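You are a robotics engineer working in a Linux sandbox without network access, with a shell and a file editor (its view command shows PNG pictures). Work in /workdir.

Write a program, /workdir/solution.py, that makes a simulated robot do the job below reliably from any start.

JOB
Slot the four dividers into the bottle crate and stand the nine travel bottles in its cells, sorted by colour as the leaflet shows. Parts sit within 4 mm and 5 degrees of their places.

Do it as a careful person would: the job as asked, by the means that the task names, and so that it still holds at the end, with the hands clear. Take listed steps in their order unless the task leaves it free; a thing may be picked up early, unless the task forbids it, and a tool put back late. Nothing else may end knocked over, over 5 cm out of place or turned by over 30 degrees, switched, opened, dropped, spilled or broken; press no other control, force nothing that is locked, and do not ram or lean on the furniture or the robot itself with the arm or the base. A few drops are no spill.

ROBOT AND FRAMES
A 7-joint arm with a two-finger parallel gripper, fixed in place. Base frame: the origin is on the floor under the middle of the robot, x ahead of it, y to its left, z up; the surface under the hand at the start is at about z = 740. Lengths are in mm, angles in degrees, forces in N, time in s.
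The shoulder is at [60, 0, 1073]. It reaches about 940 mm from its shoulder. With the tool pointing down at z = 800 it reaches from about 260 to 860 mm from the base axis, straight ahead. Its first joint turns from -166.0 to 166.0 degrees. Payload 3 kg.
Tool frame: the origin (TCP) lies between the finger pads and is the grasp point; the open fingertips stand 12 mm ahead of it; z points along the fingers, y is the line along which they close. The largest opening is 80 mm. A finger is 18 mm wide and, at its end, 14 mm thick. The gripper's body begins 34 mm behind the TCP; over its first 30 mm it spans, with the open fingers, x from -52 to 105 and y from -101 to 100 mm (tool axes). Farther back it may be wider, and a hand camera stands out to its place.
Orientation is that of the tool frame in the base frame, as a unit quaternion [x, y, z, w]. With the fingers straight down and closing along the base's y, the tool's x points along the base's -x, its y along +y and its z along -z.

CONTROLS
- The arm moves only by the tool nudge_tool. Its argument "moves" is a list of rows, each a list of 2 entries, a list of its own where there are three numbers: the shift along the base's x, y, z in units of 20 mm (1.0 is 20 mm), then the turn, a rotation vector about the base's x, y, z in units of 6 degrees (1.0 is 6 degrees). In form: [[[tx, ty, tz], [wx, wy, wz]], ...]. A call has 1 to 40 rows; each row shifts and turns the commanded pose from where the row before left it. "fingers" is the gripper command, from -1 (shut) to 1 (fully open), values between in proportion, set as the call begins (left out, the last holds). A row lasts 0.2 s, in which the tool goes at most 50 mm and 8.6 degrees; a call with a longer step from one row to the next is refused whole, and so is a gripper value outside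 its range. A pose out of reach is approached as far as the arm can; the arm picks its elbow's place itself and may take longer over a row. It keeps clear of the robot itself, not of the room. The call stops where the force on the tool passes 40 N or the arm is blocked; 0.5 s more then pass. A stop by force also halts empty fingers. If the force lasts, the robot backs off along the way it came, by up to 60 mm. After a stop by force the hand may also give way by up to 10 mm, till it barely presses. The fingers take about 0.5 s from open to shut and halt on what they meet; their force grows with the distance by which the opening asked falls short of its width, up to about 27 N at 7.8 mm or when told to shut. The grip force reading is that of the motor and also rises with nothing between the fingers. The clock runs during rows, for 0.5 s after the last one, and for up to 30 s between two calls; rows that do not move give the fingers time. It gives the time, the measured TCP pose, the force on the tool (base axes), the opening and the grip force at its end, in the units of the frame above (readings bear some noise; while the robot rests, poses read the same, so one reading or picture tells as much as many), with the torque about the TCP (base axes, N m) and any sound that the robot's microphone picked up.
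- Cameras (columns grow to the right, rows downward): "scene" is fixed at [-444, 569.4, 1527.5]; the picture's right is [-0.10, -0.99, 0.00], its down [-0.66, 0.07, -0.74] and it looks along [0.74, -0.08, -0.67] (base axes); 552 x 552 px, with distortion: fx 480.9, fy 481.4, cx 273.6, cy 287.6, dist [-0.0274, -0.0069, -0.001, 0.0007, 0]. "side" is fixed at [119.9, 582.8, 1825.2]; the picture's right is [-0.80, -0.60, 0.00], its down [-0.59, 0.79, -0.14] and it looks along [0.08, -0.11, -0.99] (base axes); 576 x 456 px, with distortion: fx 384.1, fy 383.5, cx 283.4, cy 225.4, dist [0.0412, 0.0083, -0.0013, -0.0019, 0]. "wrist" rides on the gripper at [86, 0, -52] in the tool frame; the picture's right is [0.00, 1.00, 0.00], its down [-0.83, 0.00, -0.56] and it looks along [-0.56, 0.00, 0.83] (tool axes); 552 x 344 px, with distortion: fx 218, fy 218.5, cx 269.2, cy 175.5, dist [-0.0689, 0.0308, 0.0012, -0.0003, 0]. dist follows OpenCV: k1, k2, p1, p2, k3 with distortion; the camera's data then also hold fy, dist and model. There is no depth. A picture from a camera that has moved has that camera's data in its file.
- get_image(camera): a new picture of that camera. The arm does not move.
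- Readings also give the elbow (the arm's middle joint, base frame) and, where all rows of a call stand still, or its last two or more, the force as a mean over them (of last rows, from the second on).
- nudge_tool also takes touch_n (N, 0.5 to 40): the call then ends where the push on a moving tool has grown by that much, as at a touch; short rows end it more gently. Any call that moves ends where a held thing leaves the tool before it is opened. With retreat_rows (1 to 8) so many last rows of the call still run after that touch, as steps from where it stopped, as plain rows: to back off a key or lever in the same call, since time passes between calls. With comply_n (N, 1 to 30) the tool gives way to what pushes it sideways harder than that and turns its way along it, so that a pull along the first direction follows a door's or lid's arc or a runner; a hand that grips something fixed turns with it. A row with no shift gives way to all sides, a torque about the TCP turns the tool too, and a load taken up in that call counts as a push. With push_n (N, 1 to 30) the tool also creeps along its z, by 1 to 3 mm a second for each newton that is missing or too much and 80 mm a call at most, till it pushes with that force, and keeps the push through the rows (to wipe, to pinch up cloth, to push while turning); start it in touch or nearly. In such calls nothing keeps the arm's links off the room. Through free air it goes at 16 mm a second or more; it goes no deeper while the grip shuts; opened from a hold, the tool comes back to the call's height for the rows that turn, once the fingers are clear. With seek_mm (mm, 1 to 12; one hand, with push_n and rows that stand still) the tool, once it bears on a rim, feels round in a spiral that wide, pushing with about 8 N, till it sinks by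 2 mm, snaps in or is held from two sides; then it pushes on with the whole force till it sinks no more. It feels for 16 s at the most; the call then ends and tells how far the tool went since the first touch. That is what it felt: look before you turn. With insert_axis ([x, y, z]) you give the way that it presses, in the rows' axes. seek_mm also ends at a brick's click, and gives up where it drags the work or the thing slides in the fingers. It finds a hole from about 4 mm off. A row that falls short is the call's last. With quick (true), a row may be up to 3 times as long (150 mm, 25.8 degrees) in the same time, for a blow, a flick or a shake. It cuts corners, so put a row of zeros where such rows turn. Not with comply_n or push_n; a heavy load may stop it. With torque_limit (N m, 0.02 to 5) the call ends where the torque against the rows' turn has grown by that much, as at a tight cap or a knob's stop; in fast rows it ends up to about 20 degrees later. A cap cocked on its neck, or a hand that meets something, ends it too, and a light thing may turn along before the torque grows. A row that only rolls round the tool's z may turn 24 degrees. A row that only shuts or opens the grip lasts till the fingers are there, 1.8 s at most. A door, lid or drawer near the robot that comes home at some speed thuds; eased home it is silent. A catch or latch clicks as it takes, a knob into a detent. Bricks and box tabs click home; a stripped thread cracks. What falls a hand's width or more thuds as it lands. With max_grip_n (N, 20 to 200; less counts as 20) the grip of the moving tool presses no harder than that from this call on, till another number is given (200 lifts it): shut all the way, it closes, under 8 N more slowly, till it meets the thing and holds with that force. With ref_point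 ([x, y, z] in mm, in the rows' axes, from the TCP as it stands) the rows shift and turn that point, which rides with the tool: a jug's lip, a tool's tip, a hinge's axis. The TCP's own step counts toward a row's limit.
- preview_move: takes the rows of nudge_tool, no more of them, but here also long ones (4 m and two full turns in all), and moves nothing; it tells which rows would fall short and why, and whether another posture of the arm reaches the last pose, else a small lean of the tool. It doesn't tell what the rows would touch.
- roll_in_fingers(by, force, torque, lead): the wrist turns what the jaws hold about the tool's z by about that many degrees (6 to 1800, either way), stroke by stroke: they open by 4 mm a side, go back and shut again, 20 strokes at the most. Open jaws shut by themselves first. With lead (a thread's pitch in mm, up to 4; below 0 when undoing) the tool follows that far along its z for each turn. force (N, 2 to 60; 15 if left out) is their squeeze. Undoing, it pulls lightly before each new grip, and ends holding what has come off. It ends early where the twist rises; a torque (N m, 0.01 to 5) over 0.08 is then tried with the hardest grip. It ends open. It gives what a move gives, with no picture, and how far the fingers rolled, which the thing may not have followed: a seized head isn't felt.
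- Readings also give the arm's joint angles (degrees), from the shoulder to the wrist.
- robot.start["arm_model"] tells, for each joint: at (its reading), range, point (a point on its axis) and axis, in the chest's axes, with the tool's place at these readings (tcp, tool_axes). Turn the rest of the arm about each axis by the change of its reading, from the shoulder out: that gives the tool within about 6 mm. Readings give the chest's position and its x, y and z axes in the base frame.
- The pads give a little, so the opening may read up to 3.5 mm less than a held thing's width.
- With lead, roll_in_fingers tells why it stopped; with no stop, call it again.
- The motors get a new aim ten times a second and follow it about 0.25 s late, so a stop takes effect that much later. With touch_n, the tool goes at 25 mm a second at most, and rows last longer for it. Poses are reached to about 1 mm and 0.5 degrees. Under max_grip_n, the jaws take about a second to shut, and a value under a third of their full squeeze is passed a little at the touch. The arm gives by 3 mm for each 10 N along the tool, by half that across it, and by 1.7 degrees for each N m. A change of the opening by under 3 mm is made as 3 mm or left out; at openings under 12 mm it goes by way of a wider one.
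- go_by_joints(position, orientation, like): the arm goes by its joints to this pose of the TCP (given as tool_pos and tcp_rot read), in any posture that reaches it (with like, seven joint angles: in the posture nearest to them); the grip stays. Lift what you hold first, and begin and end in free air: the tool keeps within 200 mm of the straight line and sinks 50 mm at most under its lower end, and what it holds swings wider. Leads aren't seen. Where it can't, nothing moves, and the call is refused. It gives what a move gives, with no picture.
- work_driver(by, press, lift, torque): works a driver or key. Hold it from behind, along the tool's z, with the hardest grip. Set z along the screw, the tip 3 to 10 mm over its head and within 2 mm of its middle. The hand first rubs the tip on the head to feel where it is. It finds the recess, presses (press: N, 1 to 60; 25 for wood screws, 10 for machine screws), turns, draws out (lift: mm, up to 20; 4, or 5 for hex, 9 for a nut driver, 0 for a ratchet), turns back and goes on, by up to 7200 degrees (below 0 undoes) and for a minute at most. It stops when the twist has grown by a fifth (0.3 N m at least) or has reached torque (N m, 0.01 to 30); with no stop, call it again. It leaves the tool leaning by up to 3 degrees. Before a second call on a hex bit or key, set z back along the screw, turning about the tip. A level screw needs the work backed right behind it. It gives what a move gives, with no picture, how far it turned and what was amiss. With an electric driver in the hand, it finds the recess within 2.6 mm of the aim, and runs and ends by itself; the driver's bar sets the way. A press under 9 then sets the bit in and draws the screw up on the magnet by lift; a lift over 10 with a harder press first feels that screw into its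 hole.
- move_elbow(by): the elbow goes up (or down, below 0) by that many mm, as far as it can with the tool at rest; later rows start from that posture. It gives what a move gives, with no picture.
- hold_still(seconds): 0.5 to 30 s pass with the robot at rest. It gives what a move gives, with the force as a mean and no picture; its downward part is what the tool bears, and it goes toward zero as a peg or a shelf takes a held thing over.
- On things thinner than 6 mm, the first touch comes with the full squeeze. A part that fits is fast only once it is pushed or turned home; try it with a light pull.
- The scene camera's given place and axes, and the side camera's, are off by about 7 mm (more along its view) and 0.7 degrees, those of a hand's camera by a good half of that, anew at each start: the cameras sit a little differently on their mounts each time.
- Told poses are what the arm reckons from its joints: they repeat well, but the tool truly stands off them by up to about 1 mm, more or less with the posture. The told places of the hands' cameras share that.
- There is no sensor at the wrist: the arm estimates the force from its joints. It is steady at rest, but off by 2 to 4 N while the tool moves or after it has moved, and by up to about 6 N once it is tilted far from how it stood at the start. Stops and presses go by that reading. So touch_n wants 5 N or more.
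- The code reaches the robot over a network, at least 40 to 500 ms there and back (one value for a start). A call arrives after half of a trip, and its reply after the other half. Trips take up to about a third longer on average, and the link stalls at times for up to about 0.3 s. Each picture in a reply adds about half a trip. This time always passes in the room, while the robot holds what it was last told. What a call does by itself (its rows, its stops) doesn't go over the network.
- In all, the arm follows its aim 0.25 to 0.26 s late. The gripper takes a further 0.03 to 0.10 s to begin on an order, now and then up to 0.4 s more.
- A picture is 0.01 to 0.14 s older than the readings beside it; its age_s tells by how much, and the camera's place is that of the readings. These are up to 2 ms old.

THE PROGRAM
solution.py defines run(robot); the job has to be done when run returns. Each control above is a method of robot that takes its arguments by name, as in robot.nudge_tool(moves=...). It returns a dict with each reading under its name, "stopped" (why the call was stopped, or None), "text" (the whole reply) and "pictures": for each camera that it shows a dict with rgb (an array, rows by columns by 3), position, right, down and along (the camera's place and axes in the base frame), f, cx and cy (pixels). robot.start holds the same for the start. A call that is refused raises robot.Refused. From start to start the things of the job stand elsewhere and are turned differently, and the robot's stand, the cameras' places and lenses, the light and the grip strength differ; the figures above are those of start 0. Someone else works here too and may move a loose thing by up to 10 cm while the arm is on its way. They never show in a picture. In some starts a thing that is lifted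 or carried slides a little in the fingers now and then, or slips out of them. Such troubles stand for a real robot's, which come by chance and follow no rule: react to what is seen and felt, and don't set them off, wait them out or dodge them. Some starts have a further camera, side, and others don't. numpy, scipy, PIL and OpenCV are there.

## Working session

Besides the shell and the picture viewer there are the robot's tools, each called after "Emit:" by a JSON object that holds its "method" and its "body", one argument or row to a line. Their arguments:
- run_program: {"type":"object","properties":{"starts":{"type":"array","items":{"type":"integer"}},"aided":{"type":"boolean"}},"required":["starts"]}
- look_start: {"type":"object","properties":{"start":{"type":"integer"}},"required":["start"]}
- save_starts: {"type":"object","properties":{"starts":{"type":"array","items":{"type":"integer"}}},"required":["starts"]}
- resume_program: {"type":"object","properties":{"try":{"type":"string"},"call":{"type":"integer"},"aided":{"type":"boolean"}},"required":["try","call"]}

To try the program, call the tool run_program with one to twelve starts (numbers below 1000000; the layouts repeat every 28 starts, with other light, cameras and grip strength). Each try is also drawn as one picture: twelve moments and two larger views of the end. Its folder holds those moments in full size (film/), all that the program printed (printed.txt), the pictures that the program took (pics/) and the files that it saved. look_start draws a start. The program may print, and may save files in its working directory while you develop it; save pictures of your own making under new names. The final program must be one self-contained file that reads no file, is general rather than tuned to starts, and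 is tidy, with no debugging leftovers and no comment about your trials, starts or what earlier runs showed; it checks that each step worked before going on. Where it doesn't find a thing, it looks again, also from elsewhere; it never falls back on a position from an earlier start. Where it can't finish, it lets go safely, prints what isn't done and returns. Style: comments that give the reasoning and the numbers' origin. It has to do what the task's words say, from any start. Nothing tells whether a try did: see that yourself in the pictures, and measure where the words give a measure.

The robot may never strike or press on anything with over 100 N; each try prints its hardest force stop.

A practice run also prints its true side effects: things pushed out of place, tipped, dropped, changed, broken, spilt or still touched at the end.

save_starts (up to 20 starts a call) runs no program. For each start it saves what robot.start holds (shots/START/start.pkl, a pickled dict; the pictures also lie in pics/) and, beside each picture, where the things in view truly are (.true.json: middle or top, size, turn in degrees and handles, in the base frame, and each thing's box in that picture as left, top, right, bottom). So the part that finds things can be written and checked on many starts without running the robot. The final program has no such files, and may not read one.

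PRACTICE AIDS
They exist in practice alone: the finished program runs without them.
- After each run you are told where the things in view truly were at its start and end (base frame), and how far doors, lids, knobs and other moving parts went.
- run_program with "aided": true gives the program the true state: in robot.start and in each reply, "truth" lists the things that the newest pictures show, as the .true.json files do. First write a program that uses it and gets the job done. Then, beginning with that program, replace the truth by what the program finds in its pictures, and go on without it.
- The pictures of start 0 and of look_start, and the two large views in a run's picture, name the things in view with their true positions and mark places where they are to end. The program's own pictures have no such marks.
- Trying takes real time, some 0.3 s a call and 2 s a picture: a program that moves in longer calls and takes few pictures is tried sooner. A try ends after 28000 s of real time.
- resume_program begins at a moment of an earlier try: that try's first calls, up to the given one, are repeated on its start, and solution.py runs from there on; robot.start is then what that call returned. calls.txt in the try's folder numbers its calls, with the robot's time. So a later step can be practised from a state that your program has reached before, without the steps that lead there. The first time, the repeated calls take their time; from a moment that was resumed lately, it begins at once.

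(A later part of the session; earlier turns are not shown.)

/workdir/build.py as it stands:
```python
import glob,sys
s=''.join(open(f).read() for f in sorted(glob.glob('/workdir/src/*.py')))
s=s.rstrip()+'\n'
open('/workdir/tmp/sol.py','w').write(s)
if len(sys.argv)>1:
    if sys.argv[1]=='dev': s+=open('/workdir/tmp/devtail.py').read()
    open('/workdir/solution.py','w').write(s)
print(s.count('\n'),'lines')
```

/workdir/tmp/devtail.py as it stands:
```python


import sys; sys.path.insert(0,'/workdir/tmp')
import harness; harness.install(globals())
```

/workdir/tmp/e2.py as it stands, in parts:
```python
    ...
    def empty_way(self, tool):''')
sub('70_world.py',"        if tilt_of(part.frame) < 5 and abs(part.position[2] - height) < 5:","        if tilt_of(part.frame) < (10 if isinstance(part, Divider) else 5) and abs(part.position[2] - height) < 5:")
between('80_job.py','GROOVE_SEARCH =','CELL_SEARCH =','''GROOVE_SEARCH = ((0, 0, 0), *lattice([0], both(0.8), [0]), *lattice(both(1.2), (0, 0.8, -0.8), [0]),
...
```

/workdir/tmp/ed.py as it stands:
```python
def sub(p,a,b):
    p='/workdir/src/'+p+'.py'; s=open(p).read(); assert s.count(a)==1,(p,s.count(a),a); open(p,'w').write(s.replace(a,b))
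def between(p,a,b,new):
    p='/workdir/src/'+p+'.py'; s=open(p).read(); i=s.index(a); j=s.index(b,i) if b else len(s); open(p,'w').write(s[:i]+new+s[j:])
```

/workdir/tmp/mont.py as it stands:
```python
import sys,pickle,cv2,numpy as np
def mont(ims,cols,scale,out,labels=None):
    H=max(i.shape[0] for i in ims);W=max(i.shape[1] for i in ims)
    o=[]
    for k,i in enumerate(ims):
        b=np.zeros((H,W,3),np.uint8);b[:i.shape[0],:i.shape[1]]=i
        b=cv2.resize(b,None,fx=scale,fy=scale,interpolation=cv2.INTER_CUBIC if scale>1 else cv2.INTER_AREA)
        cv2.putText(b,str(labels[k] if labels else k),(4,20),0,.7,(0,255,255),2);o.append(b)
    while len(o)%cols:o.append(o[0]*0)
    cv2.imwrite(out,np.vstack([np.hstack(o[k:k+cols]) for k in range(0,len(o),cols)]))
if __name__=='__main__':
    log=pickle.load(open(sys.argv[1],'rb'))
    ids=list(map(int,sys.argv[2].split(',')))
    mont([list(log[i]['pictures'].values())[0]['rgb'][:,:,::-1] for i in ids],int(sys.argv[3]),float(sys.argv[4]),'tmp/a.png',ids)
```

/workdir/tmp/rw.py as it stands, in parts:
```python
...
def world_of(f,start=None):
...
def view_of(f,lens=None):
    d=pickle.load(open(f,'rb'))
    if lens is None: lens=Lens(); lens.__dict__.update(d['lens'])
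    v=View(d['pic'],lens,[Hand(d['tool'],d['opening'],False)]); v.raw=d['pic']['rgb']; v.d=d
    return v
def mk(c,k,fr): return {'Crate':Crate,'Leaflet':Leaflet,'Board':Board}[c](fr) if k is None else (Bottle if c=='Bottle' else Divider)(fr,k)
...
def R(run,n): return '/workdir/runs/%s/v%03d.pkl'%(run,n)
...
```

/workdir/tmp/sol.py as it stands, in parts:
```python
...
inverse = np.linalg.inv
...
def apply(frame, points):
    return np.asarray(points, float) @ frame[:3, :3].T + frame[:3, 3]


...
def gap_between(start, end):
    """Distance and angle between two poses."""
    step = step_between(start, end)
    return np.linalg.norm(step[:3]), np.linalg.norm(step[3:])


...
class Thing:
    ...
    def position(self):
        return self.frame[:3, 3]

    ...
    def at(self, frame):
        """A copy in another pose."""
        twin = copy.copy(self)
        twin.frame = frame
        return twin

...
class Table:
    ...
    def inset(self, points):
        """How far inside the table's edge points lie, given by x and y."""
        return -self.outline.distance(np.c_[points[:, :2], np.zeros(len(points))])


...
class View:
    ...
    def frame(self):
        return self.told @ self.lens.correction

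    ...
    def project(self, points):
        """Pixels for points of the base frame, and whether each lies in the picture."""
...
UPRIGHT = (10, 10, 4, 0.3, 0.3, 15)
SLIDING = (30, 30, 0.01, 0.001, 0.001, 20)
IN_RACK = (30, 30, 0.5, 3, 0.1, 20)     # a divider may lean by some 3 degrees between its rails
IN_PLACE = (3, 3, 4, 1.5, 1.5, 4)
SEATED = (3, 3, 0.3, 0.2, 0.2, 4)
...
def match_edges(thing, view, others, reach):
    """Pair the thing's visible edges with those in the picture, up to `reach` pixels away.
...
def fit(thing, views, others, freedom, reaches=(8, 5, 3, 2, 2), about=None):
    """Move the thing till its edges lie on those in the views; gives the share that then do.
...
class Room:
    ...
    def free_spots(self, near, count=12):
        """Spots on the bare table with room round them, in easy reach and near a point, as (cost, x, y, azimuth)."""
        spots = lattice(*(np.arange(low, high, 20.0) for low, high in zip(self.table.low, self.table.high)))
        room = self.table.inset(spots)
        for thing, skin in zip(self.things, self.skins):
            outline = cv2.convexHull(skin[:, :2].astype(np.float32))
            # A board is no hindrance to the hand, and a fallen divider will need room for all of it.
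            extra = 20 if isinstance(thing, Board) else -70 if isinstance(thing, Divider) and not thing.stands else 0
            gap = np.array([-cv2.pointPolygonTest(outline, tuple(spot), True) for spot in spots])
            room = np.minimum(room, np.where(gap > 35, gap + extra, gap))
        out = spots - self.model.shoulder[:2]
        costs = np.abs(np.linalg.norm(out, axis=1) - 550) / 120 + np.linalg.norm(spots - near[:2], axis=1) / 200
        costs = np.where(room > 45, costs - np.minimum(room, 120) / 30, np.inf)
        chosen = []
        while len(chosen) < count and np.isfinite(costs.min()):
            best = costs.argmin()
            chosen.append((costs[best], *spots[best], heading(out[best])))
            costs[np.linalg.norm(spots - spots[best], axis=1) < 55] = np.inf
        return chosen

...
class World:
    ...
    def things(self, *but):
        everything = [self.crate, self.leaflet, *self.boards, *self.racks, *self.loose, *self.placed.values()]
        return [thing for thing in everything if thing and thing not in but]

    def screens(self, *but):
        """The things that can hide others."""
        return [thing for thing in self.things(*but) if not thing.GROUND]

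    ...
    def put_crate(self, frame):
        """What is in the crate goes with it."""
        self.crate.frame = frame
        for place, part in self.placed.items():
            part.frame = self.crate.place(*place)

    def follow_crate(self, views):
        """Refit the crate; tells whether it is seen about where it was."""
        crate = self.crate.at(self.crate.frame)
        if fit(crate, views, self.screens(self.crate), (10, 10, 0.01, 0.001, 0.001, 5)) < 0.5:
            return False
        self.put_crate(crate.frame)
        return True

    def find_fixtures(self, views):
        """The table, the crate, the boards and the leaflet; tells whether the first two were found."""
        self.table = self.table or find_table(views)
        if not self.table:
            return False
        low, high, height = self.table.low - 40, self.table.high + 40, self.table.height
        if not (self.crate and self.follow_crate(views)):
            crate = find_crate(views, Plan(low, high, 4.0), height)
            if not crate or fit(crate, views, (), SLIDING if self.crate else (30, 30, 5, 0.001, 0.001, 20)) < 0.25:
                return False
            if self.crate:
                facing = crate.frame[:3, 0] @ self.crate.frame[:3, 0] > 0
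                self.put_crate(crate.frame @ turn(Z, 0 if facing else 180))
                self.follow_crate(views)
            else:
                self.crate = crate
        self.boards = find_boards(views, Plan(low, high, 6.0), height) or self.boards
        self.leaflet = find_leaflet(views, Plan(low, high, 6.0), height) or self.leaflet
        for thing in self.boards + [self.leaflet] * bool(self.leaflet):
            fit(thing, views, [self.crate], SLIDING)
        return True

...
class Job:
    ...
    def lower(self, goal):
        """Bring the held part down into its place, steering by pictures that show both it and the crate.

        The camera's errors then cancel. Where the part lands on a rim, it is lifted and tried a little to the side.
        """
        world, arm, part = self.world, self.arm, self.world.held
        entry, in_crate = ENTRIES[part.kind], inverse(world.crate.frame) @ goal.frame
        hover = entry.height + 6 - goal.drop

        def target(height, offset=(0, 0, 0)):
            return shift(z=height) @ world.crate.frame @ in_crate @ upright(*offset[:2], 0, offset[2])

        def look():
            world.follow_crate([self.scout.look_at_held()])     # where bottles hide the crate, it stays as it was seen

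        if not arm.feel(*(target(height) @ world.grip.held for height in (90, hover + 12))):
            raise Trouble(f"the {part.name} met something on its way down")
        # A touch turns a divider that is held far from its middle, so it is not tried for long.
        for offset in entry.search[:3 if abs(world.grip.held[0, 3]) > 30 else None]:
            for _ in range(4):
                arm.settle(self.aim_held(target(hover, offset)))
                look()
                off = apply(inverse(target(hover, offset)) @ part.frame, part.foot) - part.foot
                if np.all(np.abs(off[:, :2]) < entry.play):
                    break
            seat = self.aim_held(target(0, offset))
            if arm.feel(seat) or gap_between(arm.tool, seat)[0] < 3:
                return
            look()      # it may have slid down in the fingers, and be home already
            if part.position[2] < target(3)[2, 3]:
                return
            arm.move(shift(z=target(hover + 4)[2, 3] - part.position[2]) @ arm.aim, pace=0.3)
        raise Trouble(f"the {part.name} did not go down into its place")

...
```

```bash
cd /workdir && awk '{split($3,a,"c"); if (a[2]>=535 && a[2]<=900) print}' runs/025_start356/trace.txt | grep -v "crate@" | cut -c1-210 | head -100
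```

```text
 474  803 c535    fit v177 0.90 d [-1.2  1.1 -1.2 -0.1  0.   2. ] pink@[620.1  38.4 805.4] tilt0.1 err[-1.3 -0.2 -0.6] yaw-0.9 ttilt0
 475  803 c535 MOVE ('pink', 0) pink [620.  38. 807.] tilt 0 grip [ 0.  0. 44.] w 52 open 70 lean 15/14 -> ('pink', 0) [244. 500. 816.] tilt 0 d0
 476  808 c538    fit v178 0.93 d [ 0.1 -0.5 -0.  -0.1 -0.1  2.2] pink@[620.4  38.8 806.6] tilt0.2 err[-1.2 -0.7  0.6] yaw1.3 ttilt0
 476  808 c538    fit v178 0.93 d [-0.  -0.  -0.  -0.1 -0.1 -0. ] pink@[620.5  38.9 806.6] tilt0.3 err[-1.2 -0.8  0.6] yaw1.2 ttilt0
 479  816 c541    fit v179 0.91 d [ 0.2  0.3 -0.   0.1 -0.2 -0.8] pink@[620.1  38.7 806.6] tilt0.2 err[-1.  -0.4  0.6] yaw0.5 ttilt0
 479  816 c541    fit v179 0.88 d [ 0.1 -0.  -0.3  0.1 -0.1 -0.1] pink@[620.   38.8 806.3] tilt0.3 err[-0.9 -0.5  0.3] yaw0.4 ttilt0
 481  821 c544    grip 48.8 [0.6 0.6 0.3]
 485  829 c549    held v180 0.87/1 d [ 1.2  0.6  0.2 -0.1  0.   0.1] pink@[ 244.5  500.6 1015.6] tilt0.1 err[0.7 1.5 0.6] yaw-0.0 ttilt0
 489  836 c553    held v181 0.89/1 d [-0.3  0.1  0.  -0.   0.   0.1] pink@[244.2 500.1 891.1] tilt0.2 err[0.8 0.9 0.1] yaw-0.3 ttilt0
 495  846 c560    fit v183 0.91 d [ 0.2 -0.8 -1.3  0.6 -0.   0.2] pink@[243.8 499.5 814.3] tilt0.6 err[ 0.2  0.9 -0.7] yaw0.2 ttilt0
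 496  846 c560    fit v183 0.88 d [ 0.3 -0.9 -0.   0.1  0.  -0.2] pink@[243.7 499.4 815.6] tilt0.1 err[0.2 0.8 0.6] yaw-0.3 ttilt0
 496  846 c560    CELL ('pink', 0) (0.3,-0.9) yaw -0.2 true(0.9,-1.1) yaw 0.0
 496  846 c560 MOVE ('teal', 1) teal [629. 253. 815.] tilt 0 grip [ 0.  0. 44.] w 30 open 48 lean 0/0 -> ('teal', 1) [316. 487. 816.] tilt 0 d0
 497  850 c563    fit v184 0.95 d [ 0.4 -0.2 -0.1  0.  -0.  -0.7] teal@[628.5 253.2 814.5] tilt0.0 err[-0.8  0.5  0.5] yaw-0.7 ttilt0
 497  850 c563    fit v184 0.96 d [ 0.  -0.  -0.1  0.  -0.   0. ] teal@[628.5 253.2 814.4] tilt0.0 err[-0.8  0.5  0.4] yaw-0.7 ttilt0
 500  857 c566    fit v185 0.88 d [ 0.4 -0.8 -0.9 -0.4  0.   0.7] teal@[628.5 254.1 813.7] tilt0.4 err[-0.4 -0.3 -0.3] yaw0.0 ttilt0
 500  857 c566    fit v185 0.90 d [ 0.4 -0.1 -0.7 -0.1  0.1 -0.5] teal@[628.2 254.3 813. ] tilt0.6 err[ 0.  -0.4 -1. ] yaw-0.5 ttilt0
 501  862 c569    grip 28.0 [ 1.9 -1.1  1.4]
 507  872 c573    held v186 0.87/8 d [-1.6  0.3  0.  -0.2 -0.   0.8] teal@[ 316.9  485.6 1015.4] tilt0.4 err[ 1.   0.4 -0.6] yaw-1.0 ttilt1
 512  879 c577    held v187 0.85/1 d [ 0.5 -0.2  0.1  0.1 -0.  -0.2] teal@[314.1 486.5 892.4] tilt0.1 err[1.1 0.3 0.4] yaw-0.8 ttilt0
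 513  881 c579    held v188 0.82/2 d [-0.1 -0.1 -0.   0.1  0.   0.1] teal@[308.1 494.2 891.4] tilt0.3 err[1.3 0.2 0.4] yaw-0.9 ttilt0
 514  882 c580    ! nudge_tool stopped in row 1: TOUCH [] [307.6, 495.3, 929.5] [2.1, -1.0, 0.0] [-0.04, 0.16, 0.13] 28.0
 514  882 c581    held v189 0.83/2 d [-0.  -0.1 -0.   0.   0.  -0.1] teal@[308.2 494.4 885.3] tilt0.3 err[ 0.6 -0.3  0.3] yaw-0.8 ttilt0
 516  884 c584    held v190 0.84/1 d [ 0.   0.1  0.1  0.  -0.   0.5] teal@[307.1 494.3 892. ] tilt0.4 err[1.2 0.3 0. ] yaw-0.7 ttilt1
 517  886 c585    ! nudge_tool stopped in row 1: TOUCH [] [306.8, 495.0, 929.3] [-0.5, -2.8, 2.6] [0.2, -0.08, -0.1] 28.0
 518  886 c586    held v191 0.84/1 d [ 0.1  0.1 -0.   0.   0.   0.8] teal@[307.1 494.8 885. ] tilt0.6 err[ 0.9 -0.8  0.1] yaw-1.5 ttilt1
 519  887 c589    held v192 0.83/1 d [ 0.  -0.2 -0.  -0.   0.   0.3] teal@[309.9 491.8 892.9] tilt0.4 err[ 1.5 -0.2 -0.1] yaw-2.3 ttilt1
 520  889 c590    ! nudge_tool stopped in row 1: TOUCH [] [309.7, 493.1, 929.6] [1.0, -2.1, 3.1] [0.24, 0.36, 0.07] 28.0
 520  889 c591    held v193 0.82/1 d [-0.1 -0.2 -0.   0.   0.  -0.1] teal@[310.4 492.4 885.4] tilt0.2 err[ 1.4 -0.9  0.4] yaw-2.2 ttilt1
 522  891 c594    held v194 0.87/1 d [-0.2 -0.1 -0.  -0.   0.   0.2] teal@[305.5 495.6 891.9] tilt0.3 err[ 1.3 -0.7 -0.1] yaw-2.4 ttilt0
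 523  892 c595    ! nudge_tool stopped in row 1: TOUCH [] [305.0, 496.5, 929.4] [1.6, -0.9, 2.3] [0.04, 0.16, 0.07] 28.0
 524  892 c596    held v195 0.88/1 d [ 0.1  0.2  0.1  0.  -0.   0.3] teal@[305.5 495.7 885.1] tilt0.3 err[ 1.2 -0.6  0.1] yaw-2.7 ttilt0
 525  894 c599    held v196 0.84/1 d [ 0.  -0.3  0.   0.   0.  -0.1] teal@[310.  496.2 892.3] tilt0.3 err[1.3 0.1 0.3] yaw-2.0 ttilt1
 526  895 c600    ! nudge_tool stopped in row 1: TOUCH [] [309.0, 497.4, 929.6] [2.1, -1.7, 0.7] [0.13, 0.05, 0.13] 28.0
 527  895 c601    held v197 0.83/1 d [ 0.  -0.   0.   0.   0.   0.1] teal@[309.6 496.3 885.3] tilt0.3 err[ 0.9 -0.1  0.3] yaw-2.2 ttilt1
 528  897 c604    held v198 0.87/1 d [-0.2 -0.  -0.1 -0.   0.   0.3] teal@[306.2 492.3 891.5] tilt0.1 err[ 1.3 -1.1 -0.5] yaw-2.3 ttilt0
 529  899 c605    ! nudge_tool stopped in row 1: TOUCH [] [305.4, 493.4, 929.4] [1.2, -0.6, 0.6] [-0.02, 0.17, 0.01] 28.0
 530  899 c606    held v199 0.84/1 d [ 0.1  0.3 -0.1 -0.   0.   0.3] teal@[305.9 492.5 885.2] tilt0.1 err[ 1.7 -0.4  0.2] yaw-2.6 ttilt0
 530  900 c607 PRINT Looking again: the teal bottle did not go down into its place.
 530  900 c607 survey from v200
 561  937 c647 surveyed to v215 {} [ 4. 26. 48. 70. 92.] table 740.1 boards 2 True []
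 566  946 c651    held v215 0.81/8 d [-0.5 -0.2  0.  -0.1 -0.  -0.6] teal@[ 316.   486.2 1015.3] tilt0.1 err[1.3 0.1 0.3] yaw-2.4 ttilt0
 570  953 c655    held v216 0.89/1 d [ 0.5  0.   0.   0.1 -0.   0.4] teal@[315.8 486.9 891.3] tilt0.5 err[ 1.4 -0.3  0.3] yaw-2.7 ttilt1
 572  954 c657    held v217 0.83/1 d [0.1 0.1 0.  0.  0.  0.5] teal@[307.6 494.5 891.4] tilt0.4 err[ 1.5 -0.7  0.4] yaw-3.6 ttilt0
 572  956 c658    ! nudge_tool stopped in row 1: TOUCH [] [307.2, 495.6, 929.3] [1.8, -0.1, 2.8] [-0.23, 0.23, 0.16] 28.0
 573  956 c659    held v218 0.86/1 d [-0.1 -0.2 -0.   0.1  0.  -1. ] teal@[307.4 494.7 885. ] tilt0.5 err[ 1.2 -0.7  0. ] yaw-2.4 ttilt0
 575  958 c662    held v219 0.88/1 d [ 0.1  0.1  0.1 -0.  -0.   0.6] teal@[307.7 494.3 892.6] tilt0.2 err[ 1.7 -0.7  0.6] yaw-3.1 ttilt1
 575  959 c663    ! nudge_tool stopped in row 1: TOUCH [] [306.9, 495.7, 929.5] [2.0, -1.5, 2.3] [0.13, 0.14, 0.17] 28.0
 576  959 c664    held v220 0.84/1 d [-0.3 -0.1 -0.2 -0.   0.1 -0.4] teal@[307.7 494.4 885.3] tilt0.2 err[ 1.6 -0.6  0.3] yaw-2.2 ttilt0
 578  961 c667    held v221 0.89/1 d [ 0.1  0.  -0.   0.   0.   0.2] teal@[309.9 492.9 891.8] tilt0.2 err[ 1.4 -0.2 -0.2] yaw-2.4 ttilt0
 579  963 c668    ! nudge_tool stopped in row 1: TOUCH [] [309.1, 493.1, 929.4] [1.0, -1.6, 2.9] [0.1, 0.15, -0.06] 28.0
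 579  963 c669    held v222 0.87/1 d [ 0.1  0.3  0.1  0.  -0.  -0. ] teal@[309.6 492.3 885.1] tilt0.3 err[ 0.9 -0.1  0.1] yaw-2.4 ttilt0
 581  965 c672    held v223 0.86/1 d [-0.1 -0.2  0.2  0.  -0.1 -0.2] teal@[306.4 496.2 892. ] tilt0.1 err[ 0.8 -0.3  0. ] yaw-2.2 ttilt0
 582  966 c673    ! nudge_tool stopped in row 1: TOUCH [] [305.7, 497.5, 929.6] [1.7, -2.9, 2.0] [0.16, 0.23, 0.05] 28.0
 583  966 c674    held v224 0.84/1 d [-0.  -0.3 -0.1  0.   0.  -0.7] teal@[306.2 496.1 885.2] tilt0.2 err[ 2.2 -0.6  0.2] yaw-1.5 ttilt0
 585  968 c677    held v225 0.81/2 d [ 0.2  0.3 -0.   0.   0.   0.7] teal@[310.2 496.1 892.8] tilt0.3 err[ 0.8 -0.5 -0.2] yaw-2.7 ttilt1
 585  969 c678    ! nudge_tool stopped in row 1: TOUCH [] [308.7, 497.7, 929.6] [0.4, -1.2, 2.0] [0.15, 0.1, 0.17] 28.0
 586  969 c679    held v226 0.82/1 d [-0.2  0.  -0.  -0.   0.  -0. ] teal@[309.7 496.7 885.2] tilt0.3 err[ 1.4 -0.5  0.2] yaw-2.7 ttilt1
 587  971 c682    held v227 0.87/1 d [ 0.3  0.1  0.2 -0.1 -0.   0.3] teal@[305.9 492.3 891.8] tilt0.3 err[ 1.1  0.1 -0.2] yaw-2.5 ttilt0
 588  973 c683    ! nudge_tool stopped in row 1: TOUCH [] [305.0, 493.9, 929.4] [2.2, -1.8, 3.7] [0.04, 0.23, 0.31] 28.0
 589  973 c684    held v228 0.85/1 d [-0.6  0.  -0.2  0.   0.1 -0.1] teal@[306.1 492.6 885. ] tilt0.1 err[ 1.7 -0.2  0. ] yaw-2.4 ttilt0
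 589  974 c685 PRINT Looking again: the teal bottle did not go down into its place.
 589  974 c685 survey from v229
 619 1011 c725 surveyed to v244 {} [ 4. 26. 48. 70. 92.] table 740.1 boards 2 True []
 624 1020 c729    held v244 0.82/2 d [ 0.3 -0.3  0.   0.   0.  -0.8] teal@[ 315.   485.8 1015.9] tilt0.1 err[ 1.5 -0.1 -0.1] yaw-2.1 ttilt0
 628 1027 c733    held v245 0.89/1 d [ 0.5  0.3  0.2  0.1 -0.1  0.6] teal@[315.1 486.  890.7] tilt0.1 err[ 0.8 -0.6 -0.3] yaw-2.2 ttilt0
 630 1028 c735    held v246 0.88/1 d [-0.8 -0.3 -0.2  0.   0.1 -0.4] teal@[308.4 493.8 892.6] tilt0.2 err[ 1.1 -0.6 -0.4] yaw-2.1 ttilt0
 630 1030 c736    ! nudge_tool stopped in row 1: TOUCH [] [307.7, 495.8, 929.6] [0.0, -1.9, 1.0] [0.05, 0.07, 0.04] 28.0
 631 1030 c737    held v247 0.83/1 d [ 0.3  0.1 -0.   0.   0.  -0.2] teal@[308.4 494.4 885.2] tilt0.2 err[ 1.4 -0.9  0.2] yaw-1.8 ttilt0
 633 1032 c740    held v248 0.85/1 d [ 0.2  0.1  0.1  0.  -0.   0.5] teal@[306.9 494.3 891.8] tilt0.3 err[ 1.1  0.1 -0.1] yaw-2.6 ttilt0
 634 1034 c741    ! nudge_tool stopped in row 1: TOUCH [] [306.1, 495.5, 929.6] [0.2, -2.9, 2.3] [0.3, 0.11, -0.01] 28.0
 634 1034 c742    held v249 0.84/1 d [-0.2  0.2  0.   0.  -0.  -0.3] teal@[306.9 494.6 885. ] tilt0.3 err[ 1.6 -0.4  0. ] yaw-2.3 ttilt0
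 636 1036 c745    held v250 0.88/1 d [ 0.2 -0.   0.1  0.  -0.   0.2] teal@[310.5 492.4 892.2] tilt0.3 err[ 0.8 -0.1 -0.8] yaw-2.1 ttilt1
 637 1037 c746    ! nudge_tool stopped in row 1: TOUCH [] [309.3, 493.5, 929.5] [2.2, 0.1, 3.5] [-0.24, 0.24, 0.11] 28.0
 637 1037 c747    held v251 0.84/1 d [-0.2 -0.1 -0.1  0.   0.  -0.4] teal@[310.4 492.5 884.9] tilt0.2 err[ 1.3 -0.9 -0.1] yaw-1.7 ttilt1
 639 1039 c750    held v252 0.93/1 d [ 0.3  0.1 -0.  -0.   0.   0.7] teal@[305.8 496.3 891.7] tilt0.2 err[ 1.7 -0.6 -0.3] yaw-2.9 ttilt0
 640 1041 c751    ! nudge_tool stopped in row 1: TOUCH [] [305.1, 497.8, 929.4] [1.3, -2.4, 3.9] [0.19, 0.17, 0.04] 28.0
 641 1041 c752    held v253 0.88/1 d [-0.3 -0.2 -0.1 -0.   0.  -0.8] teal@[305.6 496.6 884.9] tilt0.4 err[ 1.4 -0.6 -0.1] yaw-2.1 ttilt0
 642 1042 c755    held v254 0.83/1 d [ 0.   0.2 -0.1  0.   0.   0.6] teal@[309.7 497.2 892. ] tilt0.3 err[ 1.1 -0.1 -0. ] yaw-2.4 ttilt1
 643 1044 c756    ! nudge_tool stopped in row 1: TOUCH [] [308.5, 498.4, 929.5] [1.2, 0.1, 3.0] [0.02, 0.23, 0.15] 28.0
 644 1044 c757    held v255 0.79/2 d [-0.1  0.  -0.1 -0.   0.  -0.3] teal@[309.7 497.2 885.1] tilt0.3 err[ 1.  -0.1  0.1] yaw-2.1 ttilt1
 645 1046 c760    held v256 0.89/1 d [ 0.  -0.1  0.1 -0.  -0.  -0. ] teal@[306.1 492.5 891.1] tilt0.2 err[ 1.1 -1.   0.1] yaw-2.2 ttilt0
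 646 1047 c761    ! nudge_tool stopped in row 1: TOUCH [] [305.4, 493.8, 929.5] [1.3, 0.0, 2.7] [-0.12, 0.06, 0.01] 28.0
 647 1047 c762    held v257 0.86/1 d [ 0.5 -0.1  0.2  0.  -0.  -0.3] teal@[305.8 493.1 884.9] tilt0.2 err[ 1.2 -0.1 -0.1] yaw-1.8 ttilt0
 647 1048 c763 PRINT Looking again: the teal bottle did not go down into its place.
 647 1048 c763 survey from v258
 679 1085 c803 surveyed to v273 {} [ 4. 26. 48. 70. 92.] table 740.1 boards 2 True []
 690 1107 c813    fit v275 0.82 d [ 0.2  0.8 -0.8  0.3  0.4  1.2] teal@[620.1  40.8 805.8] tilt0.5 err[ 1.1 -0.3 -0.2] yaw-0.7 ttilt0
 690 1107 c813 MOVE ('teal', 1) teal [444. 202. 815.] tilt 0 grip [ 0.  0. 44.] w 30 open 48 lean 0/0 -> ('teal', 1) [316. 486. 816.] tilt 0 d0
 692 1111 c816    fit v276 0.95 d [-0.2 -0.1 -0.1 -0.   0.   0.1] teal@[443.6 201.6 814.5] tilt0.0 err[ 0.4 -0.5  0.5] yaw-0.4 ttilt0
 692 1111 c816    fit v276 0.95 d [ 0.  -0.  -0.1 -0.   0.   0.1] teal@[443.6 201.6 814.4] tilt0.1 err[ 0.5 -0.5  0.4] yaw-0.3 ttilt0
 694 1119 c819    fit v277 0.81 d [ 0.3 -0.6 -0.  -0.4  0.  -1.5] teal@[444.  201.2 814.6] tilt0.4 err[ 0.8 -1.1  0.6] yaw-1.8 ttilt0
 694 1119 c819    fit v277 0.76 d [ 0.4  0.  -0.3 -0.1  0.1 -0.8] teal@[444.4 201.3 814.3] tilt0.5 err[ 1.2 -1.   0.3] yaw-2.6 ttilt0
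 696 1124 c822    grip 28.0 [ 3.3 -1.5  3.6]
 701 1130 c826    held v278 0.79/43 d [-0.7  0.2  0.1 -0.3 -0.   0.4] teal@[ 316.7  486.6 1015.2] tilt0.1 err[ 1.5 -0.5  0.2] yaw-0.9 ttilt0
 705 1138 c830    held v279 0.87/1 d [ 0.4  0.1 -0.1  0.1  0.  -1.8] teal@[315.  486.5 892.1] tilt0.4 err[1.1 0.3 0.1] yaw0.4 ttilt0
 710 1148 c837    fit v281 0.89 d [-0.9  0.9 -0.7  0.3  0.7 -0.6] teal@[315.5 487.9 814.9] tilt0.8 err[ 0.4  0.2 -0.1] yaw-0.6 ttilt0
 710 1148 c837    fit v281 0.84 d [-0.5  0.5  0.   0.   0.  -1.2] teal@[315.6 487.2 815.6] tilt0.0 err[ 1.  -0.1  0.6] yaw-1.3 ttilt0
 710 1148 c837    CELL ('teal', 1) (-0.5,0.5) yaw -1.2 true(-0.7,1.0) yaw 0.0
 710 1148 c837 MOVE ('teal', -1) teal [461. 499. 807.] tilt 0 grip [ 0.  0. 44.] w 30 open 48 lean 0/0 -> ('teal', -1) [260. 429. 816.] tilt 0 d0
```

```bash
cd /workdir && awk '{split($3,a,"c"); if (a[2]>=545 && a[2]<=590 || a[2]>=645 && a[2]<=660|| a[2]>=822 && a[2]<=860) print}' runs/025_start356/trace.txt | grep "crate@" | cut -c1-210 | head -100; cat tmp/show.py; cat tmp/rw.py
```

```text
 485  829 c549    fit v180 0.99 d [-0.1  0.2  0.  -0.  -0.  -0.2] crate@[288.  457.8 767.1] tilt0.0 err[0.8 0.6 0.1] yaw-0.1 ttilt0
 489  836 c553    fit v181 1.00 d [ 0.  -0.1  0.  -0.  -0.   0. ] crate@[287.9 457.7 767.1] tilt0.0 err[0.8 0.5 0.1] yaw-0.0 ttilt0
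 496  846 c560    fit v183 1.00 d [ 0.   0.1  0.  -0.  -0.  -0. ] crate@[288.  457.8 767.1] tilt0.0 err[0.8 0.5 0.1] yaw-0.0 ttilt0
 507  872 c573    fit v186 1.00 d [-0.2 -0.2 -0.   0.   0.   0. ] crate@[287.7 457.8 767.1] tilt0.0 err[0.6 0.3 0.1] yaw0.0 ttilt0
 512  879 c577    fit v187 0.82 d [-10.8   0.    0.   -0.    0.   -0.1] crate@[279.9 465.3 767.1] tilt0.0 err[-10.2   0.3   0.1] yaw-0.1 ttilt0
 513  881 c579    fit v188 0.79 d [ 0.  -0.1 -0.   0.   0.  -0.1] crate@[279.9 465.2 767.1] tilt0.0 err[-10.1   0.2   0.1] yaw-0.2 ttilt0
 514  882 c581    fit v189 0.79 d [ 0.1 -0.1  0.  -0.   0.  -0. ] crate@[279.9 465.1 767.1] tilt0.0 err[-10.    0.1   0.1] yaw-0.2 ttilt0
 516  884 c584    fit v190 0.65 d [-0.1  0.2  0.   0.  -0.   0. ] crate@[280.  465.3 767.1] tilt0.0 err[-10.1   0.4   0.1] yaw-0.1 ttilt0
 518  886 c586    fit v191 0.78 d [-0.3  0.1  0.  -0.  -0.   0. ] crate@[279.8 465.6 767.1] tilt0.0 err[-10.4   0.4   0.1] yaw-0.1 ttilt0
 519  887 c589    fit v192 0.77 d [ 0.1 -0.1  0.  -0.  -0.  -0. ] crate@[279.8 465.4 767.1] tilt0.0 err[-10.3   0.3   0.1] yaw-0.2 ttilt0
 566  946 c651    fit v215 0.98 d [-0.2 -0.3 -0.  -0.  -0.  -0.1] crate@[287.6 457.6 767.1] tilt0.0 err[0.7 0.2 0.1] yaw0.0 ttilt0
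 570  953 c655    fit v216 0.78 d [-10.7   0.4   0.   -0.    0.   -0.1] crate@[280.2 465.3 767.1] tilt0.0 err[-10.    0.5   0.1] yaw-0.1 ttilt0
 572  954 c657    fit v217 0.72 d [-0.4 -0.1  0.  -0.   0.  -0.1] crate@[279.9 465.5 767.1] tilt0.0 err[-10.4   0.4   0.1] yaw-0.2 ttilt0
 573  956 c659    fit v218 0.73 d [ 0.2 -0.2  0.  -0.   0.   0. ] crate@[279.9 465.3 767.1] tilt0.0 err[-10.2   0.3   0.1] yaw-0.1 ttilt0
 701 1130 c826    fit v278 1.00 d [-0.4 -0.1 -0.   0.   0.  -0.1] crate@[287.7 457.9 767.1] tilt0.0 err[0.6 0.4 0.1] yaw-0.0 ttilt0
 705 1138 c830    fit v279 0.98 d [ 0.1  0.   0.  -0.   0.  -0. ] crate@[287.8 457.8 767.1] tilt0.0 err[0.7 0.4 0.1] yaw-0.1 ttilt0
 710 1148 c837    fit v281 0.96 d [ 0.1 -0.   0.   0.  -0.   0. ] crate@[287.8 457.7 767.1] tilt0.0 err[0.8 0.3 0.1] yaw-0.0 ttilt0
 719 1170 c850    fit v284 1.00 d [ 0.   0.2 -0.  -0.   0.   0.1] crate@[287.9 457.8 767.1] tilt0.0 err[0.8 0.5 0.1] yaw0.1 ttilt0
 723 1177 c854    fit v285 1.00 d [-0.3 -0.2 -0.   0.  -0.  -0.1] crate@[287.6 457.9 767.1] tilt0.0 err[0.5 0.3 0.1] yaw-0.0 ttilt0
"""show.py RUN:view[:kind] ... : crops round the fallen divider in the nearest views before that one"""
from rw import *
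rows=[]
for arg in sys.argv[1:]:
    run,n,*k=arg.split(':'); n=int(n); w,d=world_of(R(run,n))
    p=max([p for p in w.loose if (p.kind==k[0] if k else isinstance(p,Divider))],key=lambda p:tilt_of(p.frame)); c=p.skin.mean(0)
    V=[view_of(R(run,i),w.lens) for i in range(n-12,n)]
    T=[t for v in V for t in v.d['truth'] if p.kind in t['name']]; print(arg,c,'x',p.frame[:3,0],'z',p.frame[:3,2],T and min(T,key=lambda t:np.linalg.norm(c-t['centre'])))
    vs=sorted([v for v in V if v.sees(c[None],w.screens(p))[1][0]],key=lambda v:np.linalg.norm(v.eye-c))[:5:2]
    row=[crop(v,draw(v,[p]),c,(75,65)) for v in vs]; row+=[row[0]*0]*(3-len(row)); rows.append(np.hstack(row))
cv2.imwrite('a.png',np.vstack(rows))
"""rebuild a world from a saved view"""
from dev import *
START=pickle.load(open('/workdir/shots/12/start.pkl','rb')) if glob.glob('/workdir/shots/12/start.pkl') else None
def world_of(f,start=None):
    d=pickle.load(open(f,'rb')); w=World(); w.lens.__dict__.update(d['lens'])
    for c,k,fr in d['things']:
        if c=='Crate': w.crate=Crate(fr)
        elif c=='Leaflet': w.leaflet=Leaflet(fr)
        elif c=='Board': w.boards.append(Board(fr))
        elif c=='Rack': w.racks.append(Rack(Divider(fr@shift(z=70),'short')))
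        else: w.loose.append((Bottle if c=='Bottle' else Divider)(fr,k))
    for p in list(w.loose):
        for pl in PLACES:
            if pl[0]==p.kind and w.crate and w.sits_in(p,pl): w.loose.remove(p); w.placed[pl]=p; break
    w.table=d.get('table') and Table(d['table'][0])
    if w.table: w.table.height=d['table'][1]
    return w,d
def view_of(f,lens=None):
    d=pickle.load(open(f,'rb'))
    if lens is None: lens=Lens(); lens.__dict__.update(d['lens'])
    v=View(d['pic'],lens,[Hand(d['tool'],d['opening'],False)]); v.raw=d['pic']['rgb']; v.d=d
    return v
def mk(c,k,fr): return {'Crate':Crate,'Leaflet':Leaflet,'Board':Board}[c](fr) if k is None else (Bottle if c=='Bottle' else Divider)(fr,k)
def truth_part(d,kind,near):
    T=[t for t in d['truth'] if kind in t['name']]
    return min(T,key=lambda t:np.linalg.norm(np.array(t['centre'])-near))
def R(run,n): return '/workdir/runs/%s/v%03d.pkl'%(run,n)
def crop(v,im,p,half=(110,110),scale=2):
    c=(v.project(np.array([p],float))[0][0]*scale).astype(int); h=np.array(half)*scale
    c=np.clip(c,h,np.array(im.shape[1::-1])-h); return im[c[1]-h[1]:c[1]+h[1],c[0]-h[0]:c[0]+h[0]]
```

```bash
cd /workdir/tmp && cat dev.py; cat > b1.py <<'E'
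from rw import *
f=R('025_start356',187); w,d=world_of(f); v=view_of(f,w.lens)
h=mk(*d['held']); v.riders.append(h)
c=w.crate.at(w.crate.frame)
im=cv2.resize(v.raw,None,fx=2,fy=2,interpolation=cv2.INTER_CUBIC)[...,::-1].copy()
for reach in (8,5,3):
    pts,rates,off,cl,cols=match_edges(c,v,w.screens(w.crate),reach)
    ax=np.abs(rates@c.frame[:3,0])/np.linalg.norm(rates,axis=1)
    print(reach,len(pts),'x-sensitive',(ax>.5).sum(),np.c_[apply(inverse(c.frame),pts),off,cl][ax>.5].round(1)[::2] if reach==8 else '')
    if reach==3:
        for p in v.project(pts)[0]: cv2.circle(im,tuple((p*2+.5).astype(int)),2,(0,0,255),-1)
cv2.imwrite('a.png',im)
for r in [(8,),(8,5),(8,5,3),(5,3,2,2),(3,2,2)]:
    c=w.crate.at(w.crate.frame); s=fit(c,[v],w.screens(w.crate),(10,10,.01,.001,.001,5),r); print(r,s,(inverse(w.crate.frame)@c.frame)[:3,3])
E
python3 b1.py
```

```text
import sys,pickle,glob,time,json
sys.path.insert(0,'/workdir/tmp')
from sol import *
np.set_printoptions(precision=2,suppress=True,linewidth=170)
from mont import mont
def load(f):
    log=pickle.load(open(f,'rb')); lens=Lens(); views=[]; T={}
    for r in log:
        if 'wrist' not in r['pictures']: continue
        q=r['reading']; tool=pose(q['tool_pos'],Rotation.from_quat(q['tcp_rot']).as_matrix())
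        h=Hand(tool,q['finger_gap'],False)
        v=View(r['pictures']['wrist'],lens,[h]); v.raw=r['pictures']['wrist']['rgb']; views.append(v)
        for t in r.get('truth',[]): T[(t['name'],tuple(t['centre']))]=t
    return lens,views,list(T.values())
def draw(v,things,scale=2,reach=None):
    im=cv2.resize(v.raw[:,:,::-1],None,fx=scale,fy=scale,interpolation=cv2.INTER_CUBIC)
    for t in things:
        pts,rates,off,cl,_=match_edges(t,v,things,reach or 2)
        for p,o,c in zip(v.project(pts)[0],off,cl):
            cv2.circle(im,tuple(int(round(x*8)) for x in (p+.5)*scale-.5),8,(0,255,0) if abs(o)<1 and c>.1 else (0,0,255),-1,cv2.LINE_AA,3)
    return im
PAL={'table':(0,120,0),'teal':(255,255,0),'pink':(255,0,255),'orange':(0,140,255),'wood':(0,40,100),'board':(100,160,160),'neutral':(255,255,255)}
def classim(v):
    return np.clip(sum(v.classes[k][...,None]*np.array(c) for k,c in PAL.items()),0,255).astype(np.uint8)
8 47 x-sensitive 11 [[100.8   1.4  54.   -6.8   0.8]
 [100.8  -9.1  54.   -6.8   0.9]
 [100.8 -35.3  54.   -6.7   0.8]
 [100.8 -45.7  54.   -0.2   0.4]
 [100.8 -56.2  54.   -6.6   0.6]
 [100.8 -66.7  54.    0.1   0.3]]
5 84 x-sensitive 33 
3 84 x-sensitive 33 
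(8,) 0.9148936170212766 [-9.71  0.04 -0.  ]
(8, 5) 0.8170731707317073 [-10.58   0.02  -0.  ]
(8, 5, 3) 0.8082191780821918 [-10.78   0.04   0.  ]
(5, 3, 2, 2) 1.0 [-0.1   0.01  0.  ]
(3, 2, 2) 1.0 [-0.1   0.02  0.  ]
```

View /workdir/tmp/a.png

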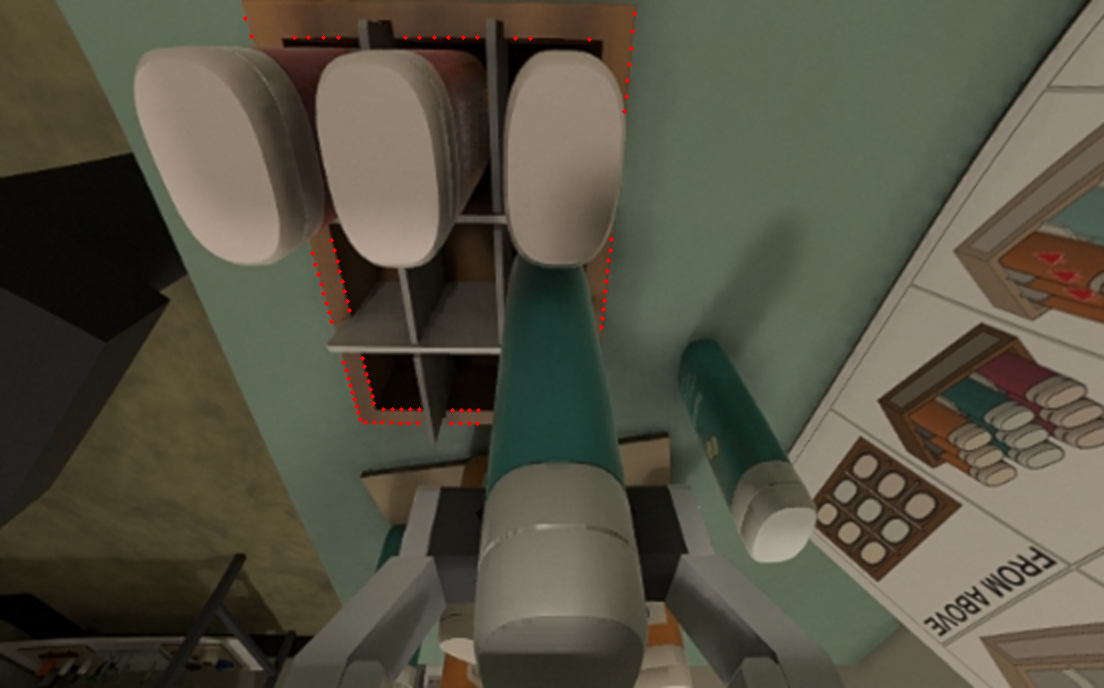

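```bash
cd /workdir/tmp && cat > b2.py <<'E'
from rw import *
import re
# where were parked bottles, and how far inside the table
for run in sorted(glob.glob('/workdir/runs/02[235]_*')):
    fs=sorted(glob.glob(run+'/v*.pkl')); w,d=world_of(fs[-1]); out=[]
    for l in open(run+'/trace.txt'):
        m=re.search(r'MOVE.*-> None \[(.*?)\] tilt (\d+)',l)
        if m:
            p=np.array([float(x) for x in m[1].split()]); out.append('%d%s'%(w.table.inset(p[None])[0],'*' if int(m[2])<8 else '_'))
    print(run[-12:],out, 'crate inset %d'%w.table.inset(w.crate.position[None])[0])
w,d=world_of(R('025_start339',197))
im=np.full((700,700,3),255,np.uint8); P=lambda p:(np.c_[500-p[:,1]*.4,500-p[:,0]*.4]).astype(np.int32)
cv2.polylines(im,[cv2.convexHull(P(w.table.outline.corners))],True,(0,150,0),2)
for t in w.things(): cv2.polylines(im,[cv2.convexHull(P(t.skin))],True,(0,0,0),1)
cv2.circle(im,(500,500),5,(0,0,255),-1)
cv2.imwrite('a.png',im[50:550,50:600])
E
python3 b2.py; grep -h "crate@" ../runs/02[23]*/trace.txt | awk -F'd \\[' '{split($2,a," "); if (a[1]>5||a[1]<-5||a[2]>5||a[2]<-5) print}' | cut -c1-200 | head
```

```text
022_start316 ['180_', '160_', '160*', '280_', '280_', '280*'] crate inset 164
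022_start317 ['102_', '102*'] crate inset 184
022_start319 ['168*', '168*'] crate inset 186
022_start321 [] crate inset 178
022_start322 ['113_', '113*'] crate inset 173
022_start323 ['100_', '140_', '140_', '140*', '100*'] crate inset 164
022_start325 ['240_', '265_', '265*'] crate inset 176
023_start327 ['120_', '120*'] crate inset 164
023_start328 ['325*', '84_', '84*'] crate inset 171
023_start329 ['303_', '303_', '303*'] crate inset 178
023_start330 ['100_', '200_', '200*', '200_', '200*', '100*'] crate inset 175
023_start332 [] crate inset 174
023_start334 ['113_', '113*', '113*'] crate inset 179
023_start335 [] crate inset 165
025_start339 ['100*', '53*', '55_', '55_', '55*', '271_', '273_', '277*'] crate inset 186
025_start344 ['175_', '175*', '265_', '265*'] crate inset 164
025_start353 ['220_', '220*', '220*'] crate inset 174
025_start356 ['336*', '84_', '84*', '84*'] crate inset 183
025_start357 ['311_', '325*'] crate inset 177
 441  702 c398    fit v115 0.66 d [ 0.5  5.2  0.  -0.   0.  -0.8] crate@[429.9 170.7 766.2] tilt0.0 err[-0.8  4.9 -0.8] yaw-0.8 ttilt0
 449  713 c407    fit v118 0.95 d [-0.2 -5.3 -0.   0.   0.   0.4] crate@[424.6 171.1 766.2] tilt0.0 err[-1.1 -0.4 -0.8] yaw-0.1 ttilt0
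```

View /workdir/tmp/a.png

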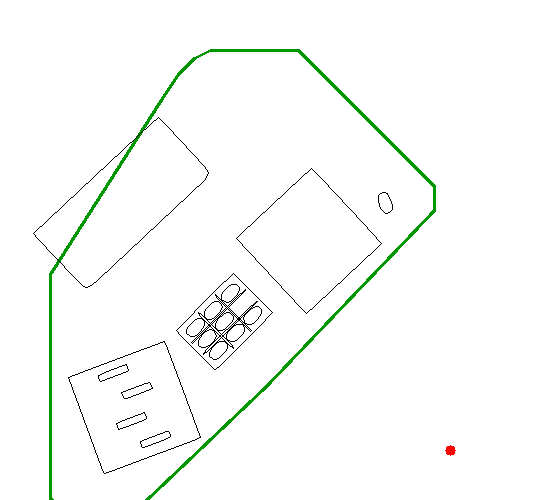

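```bash
cd /workdir/tmp && cat ed.py && cat > e3.py <<'E'
from ed import *
between('70_world','    def follow_crate(self, views):','    def find_fixtures','''    def follow_crate(self, views):
        """Refit the crate; tells whether it is seen about where it was.

        A wide search can take a wall's inner edge for its outer one, so it has to beat a narrow one.
        """
        fits = []
        for reaches in ((3, 2, 2), (8, 5, 3, 2, 2)):
            crate = self.crate.at(self.crate.frame)
            fits.append((fit(crate, views, self.screens(self.crate), NUDGED, reaches), crate.frame))
        share, frame = max(fits, key=itemgetter(0))
        if share >= 0.5:
            self.put_crate(frame)
        return share >= 0.5

''')
sub('35_fit','SLIDING = (30, 30, 0.01, 0.001, 0.001, 20)\n','SLIDING = (30, 30, 0.01, 0.001, 0.001, 20)\nNUDGED = (10, 10, 0.01, 0.001, 0.001, 5)\n')
sub('80_job','''        hover = entry.height + 6 - goal.drop
''','''        hover = entry.height + 6 - goal.drop
        # A part this near its seat is past all rims. Once it has slid in the fingers, its height is not known better.
        near = max(3.0, 12 - goal.drop)
''')
sub('80_job','gap_between(arm.tool, seat)[0] < 3:','gap_between(arm.tool, seat)[0] < near:')
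sub('80_job','part.position[2] < target(3)[2, 3]','part.position[2] < target(near)[2, 3]')
sub('60_plan','''        room = self.table.inset(spots)
        for thing''','''        room = inset = self.table.inset(spots)
        for thing''')
sub('60_plan','''        costs = np.where(room > 45, costs - np.minimum(room, 120) / 30, np.inf)
''','''        costs -= np.minimum(inset, 250) / 60    # a bottle that falls can tumble about that far
        costs = np.where(room > 45, costs - np.minimum(room, 120) / 30, np.inf)
''')
E
python3 e3.py && cd .. && python3 build.py && cat tmp/psim.py
```

```text
def sub(p,a,b):
    p='/workdir/src/'+p+'.py'; s=open(p).read(); assert s.count(a)==1,(p,s.count(a),a); open(p,'w').write(s.replace(a,b))
def between(p,a,b,new):
    p='/workdir/src/'+p+'.py'; s=open(p).read(); i=s.index(a); j=s.index(b,i) if b else len(s); open(p,'w').write(s[:i]+new+s[j:])
2342 lines
"""offline planning from a run's surveyed world"""
from rw import *
def sim(run,verbose=True):
    run,_,k=run.partition(':')
    tr=open('/workdir/runs/%s/trace.txt'%run).read(); n=int(tr.split('surveyed to v')[1].split()[0])
    w,d=world_of(R(run,int(k) if k else n)); st=pickle.load(open('/workdir/shots/%d/start.pkl'%(int(run.split('start')[1])%28),'rb'))
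    K=Kinematics(st); P=Planner(K,w); out=[]
    for k in range(30):
        if not w.undone(): break
        t=time.time(); pl=w.undone()[0]; m=P.choose(pl)
        if not m: out.append('NONE %s %.0fs'%(pl,time.time()-t)); break
        a=m.part.frame@m.grip.frame; b=m.goal.frame@m.grip.held
        sc='' if m.goal.place or not m.grip.width else ' sc' if P.room(m.part,tight=True).shortcut(m.part,m.grip,a,b) else ' high'
        drop=m.goal.drop
        out.append('%s%s[c%.1f w%d/%d z%d l%d/%d%s%s%s]'%(m.part.kind[0],m.goal.place[1] if m.goal.place else '*' if tilt_of(m.goal.frame)<8 else '_',m.cost%100 if m.cost<50 else m.cost-100,m.grip.width,m.opening,m.grip.frame[2,3],tool_lean(a),tool_lean(b),' d%d'%drop if drop and drop>2 else '',sc,' %.0fs'%(time.time()-t) if time.time()-t>3 else ''))
        w.remove(m.part); P.parked.discard(m.part); m.part.frame=m.goal.frame if not m.goal.place else w.crate.place(*m.goal.place); w.loose.append(m.part); w.settle(m.part)
        if not m.goal.place and m.part.stands: P.parked.add(m.part)
    print(run,' '.join(out))
if __name__=='__main__':
    for r in sys.argv[1:]: sim(r)
```

```bash
cd /workdir/tmp && sed -i "s/        drop=m.goal.drop/        drop=m.goal.drop\n        if not m.goal.place: sc+=' in%d r%d'%(w.table.inset(m.goal.frame[None,:3,3])[0],np.hypot(m.goal.frame[0,3]-60,m.goal.frame[1,3]))/" psim.py && (python3 psim.py 025_start339 025_start344 025_start356 025_start357 022_start316 022_start317 022_start319 > o1.txt & python3 psim.py 022_start322 022_start323 022_start325 023_start327 023_start328 023_start329 023_start330 023_start334 025_start353 > o2.txt; wait); cat o1.txt o2.txt | sed -E 's/[a-z]-?[01]\[c[^]]*\] ?//g'
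```

```text
025_start339 o*[c-3.5 w52/70 z44 l29/14 sc in277 r772] p*[c3.1 w52/60 z40 l45/45 high in246 r804] 
025_start344 p_[c-3.8 w52/61 z0 l1/0 sc in175 r639] p*[c-2.1 w52/70 z38 l44/45 sc in175 r639] o_[c-6.3 w52/70 z0 l3/0 sc in265 r605] o*[c-2.6 w52/61 z48 l44/45 sc in265 r605] 
025_start356 t*[c-4.2 w52/70 z44 l35/14 high in336 r640 8s] p_[c-0.1 w52/60 z-43 l4/0 sc in339 r698 5s] p*[c-1.2 w52/61 z38 l44/45 sc in339 r698] 
025_start357 t_[c-4.2 w52/70 z0 l2/0 sc in311 r724 3s] t*[c-2.1 w52/70 z38 l44/45 sc in325 r707] 
022_start316 p_[c-3.4 w52/70 z44 l2/0 sc in180 r639] p*[c-1.3 w52/61 z38 l44/45 sc in180 r639] o_[c-6.3 w52/70 z0 l2/0 sc in280 r605] o*[c-2.6 w52/61 z48 l44/45 sc in280 r605] 
022_start317 t_[c-1.2 w52/60 z1 l16/14 high in252 r696 9s] t*[c-2.3 w52/70 z38 l44/45 high in281 r660] 
022_start319 
022_start322 o_[c94.8 w0/0 z-3 l19/19 in235 r810 18s] o_[c94.8 w0/0 z-3 l19/19 in205 r836 15s] o_[c94.8 w0/0 z-3 l19/19 in235 r813 17s] o_[c94.8 w0/0 z-3 l19/19 in205 r839 13s] o_[c94.8 w0/0 z-3 l19/19 in235 r813 15s] o_[c94.8 w0/0 z-3 l19/19 in205 r839 14s] o_[c94.8 w0/0 z-3 l19/19 in235 r813 16s] o_[c94.8 w0/0 z-3 l19/19 in205 r839 14s] o_[c94.8 w0/0 z-3 l19/19 in235 r813 19s] o_[c94.8 w0/0 z-3 l19/19 in205 r839 15s] o_[c94.8 w0/0 z-3 l19/19 in235 r813 17s] o_[c94.8 w0/0 z-3 l19/19 in205 r839 15s] o_[c94.8 w0/0 z-3 l19/19 in235 r813 17s] o_[c94.8 w0/0 z-3 l19/19 in205 r839 14s] o_[c94.8 w0/0 z-3 l19/19 in235 r813 18s] o_[c94.8 w0/0 z-3 l19/19 in205 r839 15s] o_[c94.8 w0/0 z-3 l19/19 in235 r813 18s] o_[c94.8 w0/0 z-3 l19/19 in205 r839 14s]
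022_start323 t_[c-3.5 w52/70 z34 l1/0 sc in320 r541] t*[c-0.6 w52/70 z40 l44/45 high in320 r541] p_[c-4.6 w30/48 z0 l2/0 sc in220 r594] p*[c-2.3 w30/48 z48 l44/45 sc in280 r557] 
022_start325 o_[c-6.3 w52/70 z0 l0/0 sc in260 r684] o*[c-3.1 w52/70 z38 l44/45 high in260 r684] 
023_start327 p_[c-1.1 w52/70 z-28 l1/0 high in120 r668 3s] p*[c-0.6 w52/70 z38 l44/45 sc in120 r668] 
023_start328 t*[c-4.1 w52/70 z44 l35/14 high in325 r640 9s] p_[c-0.1 w52/60 z-43 l5/0 sc in339 r698 5s] p*[c-1.1 w52/61 z38 l44/45 sc in339 r698] 
023_start329 t_[c-4.9 w52/70 z0 l1/0 sc in303 r724 3s] t*[c-2.0 w52/70 z38 l44/45 sc in314 r707] 
023_start330 t_[c-2.4 w52/70 z-43 l3/0 sc in240 r701] t*[c-0.2 w52/61 z38 l44/45 high in280 r662] 
023_start334 p_[c-2.4 w52/70 z-28 l1/0 sc in113 r602] p*[c-1.1 w52/70 z38 l44/45 sc in113 r602] 
025_start353 o_[c-5.6 w52/70 z0 l0/0 sc in260 r684] o*[c-3.1 w52/70 z38 l44/45 high in260 r684] 
```

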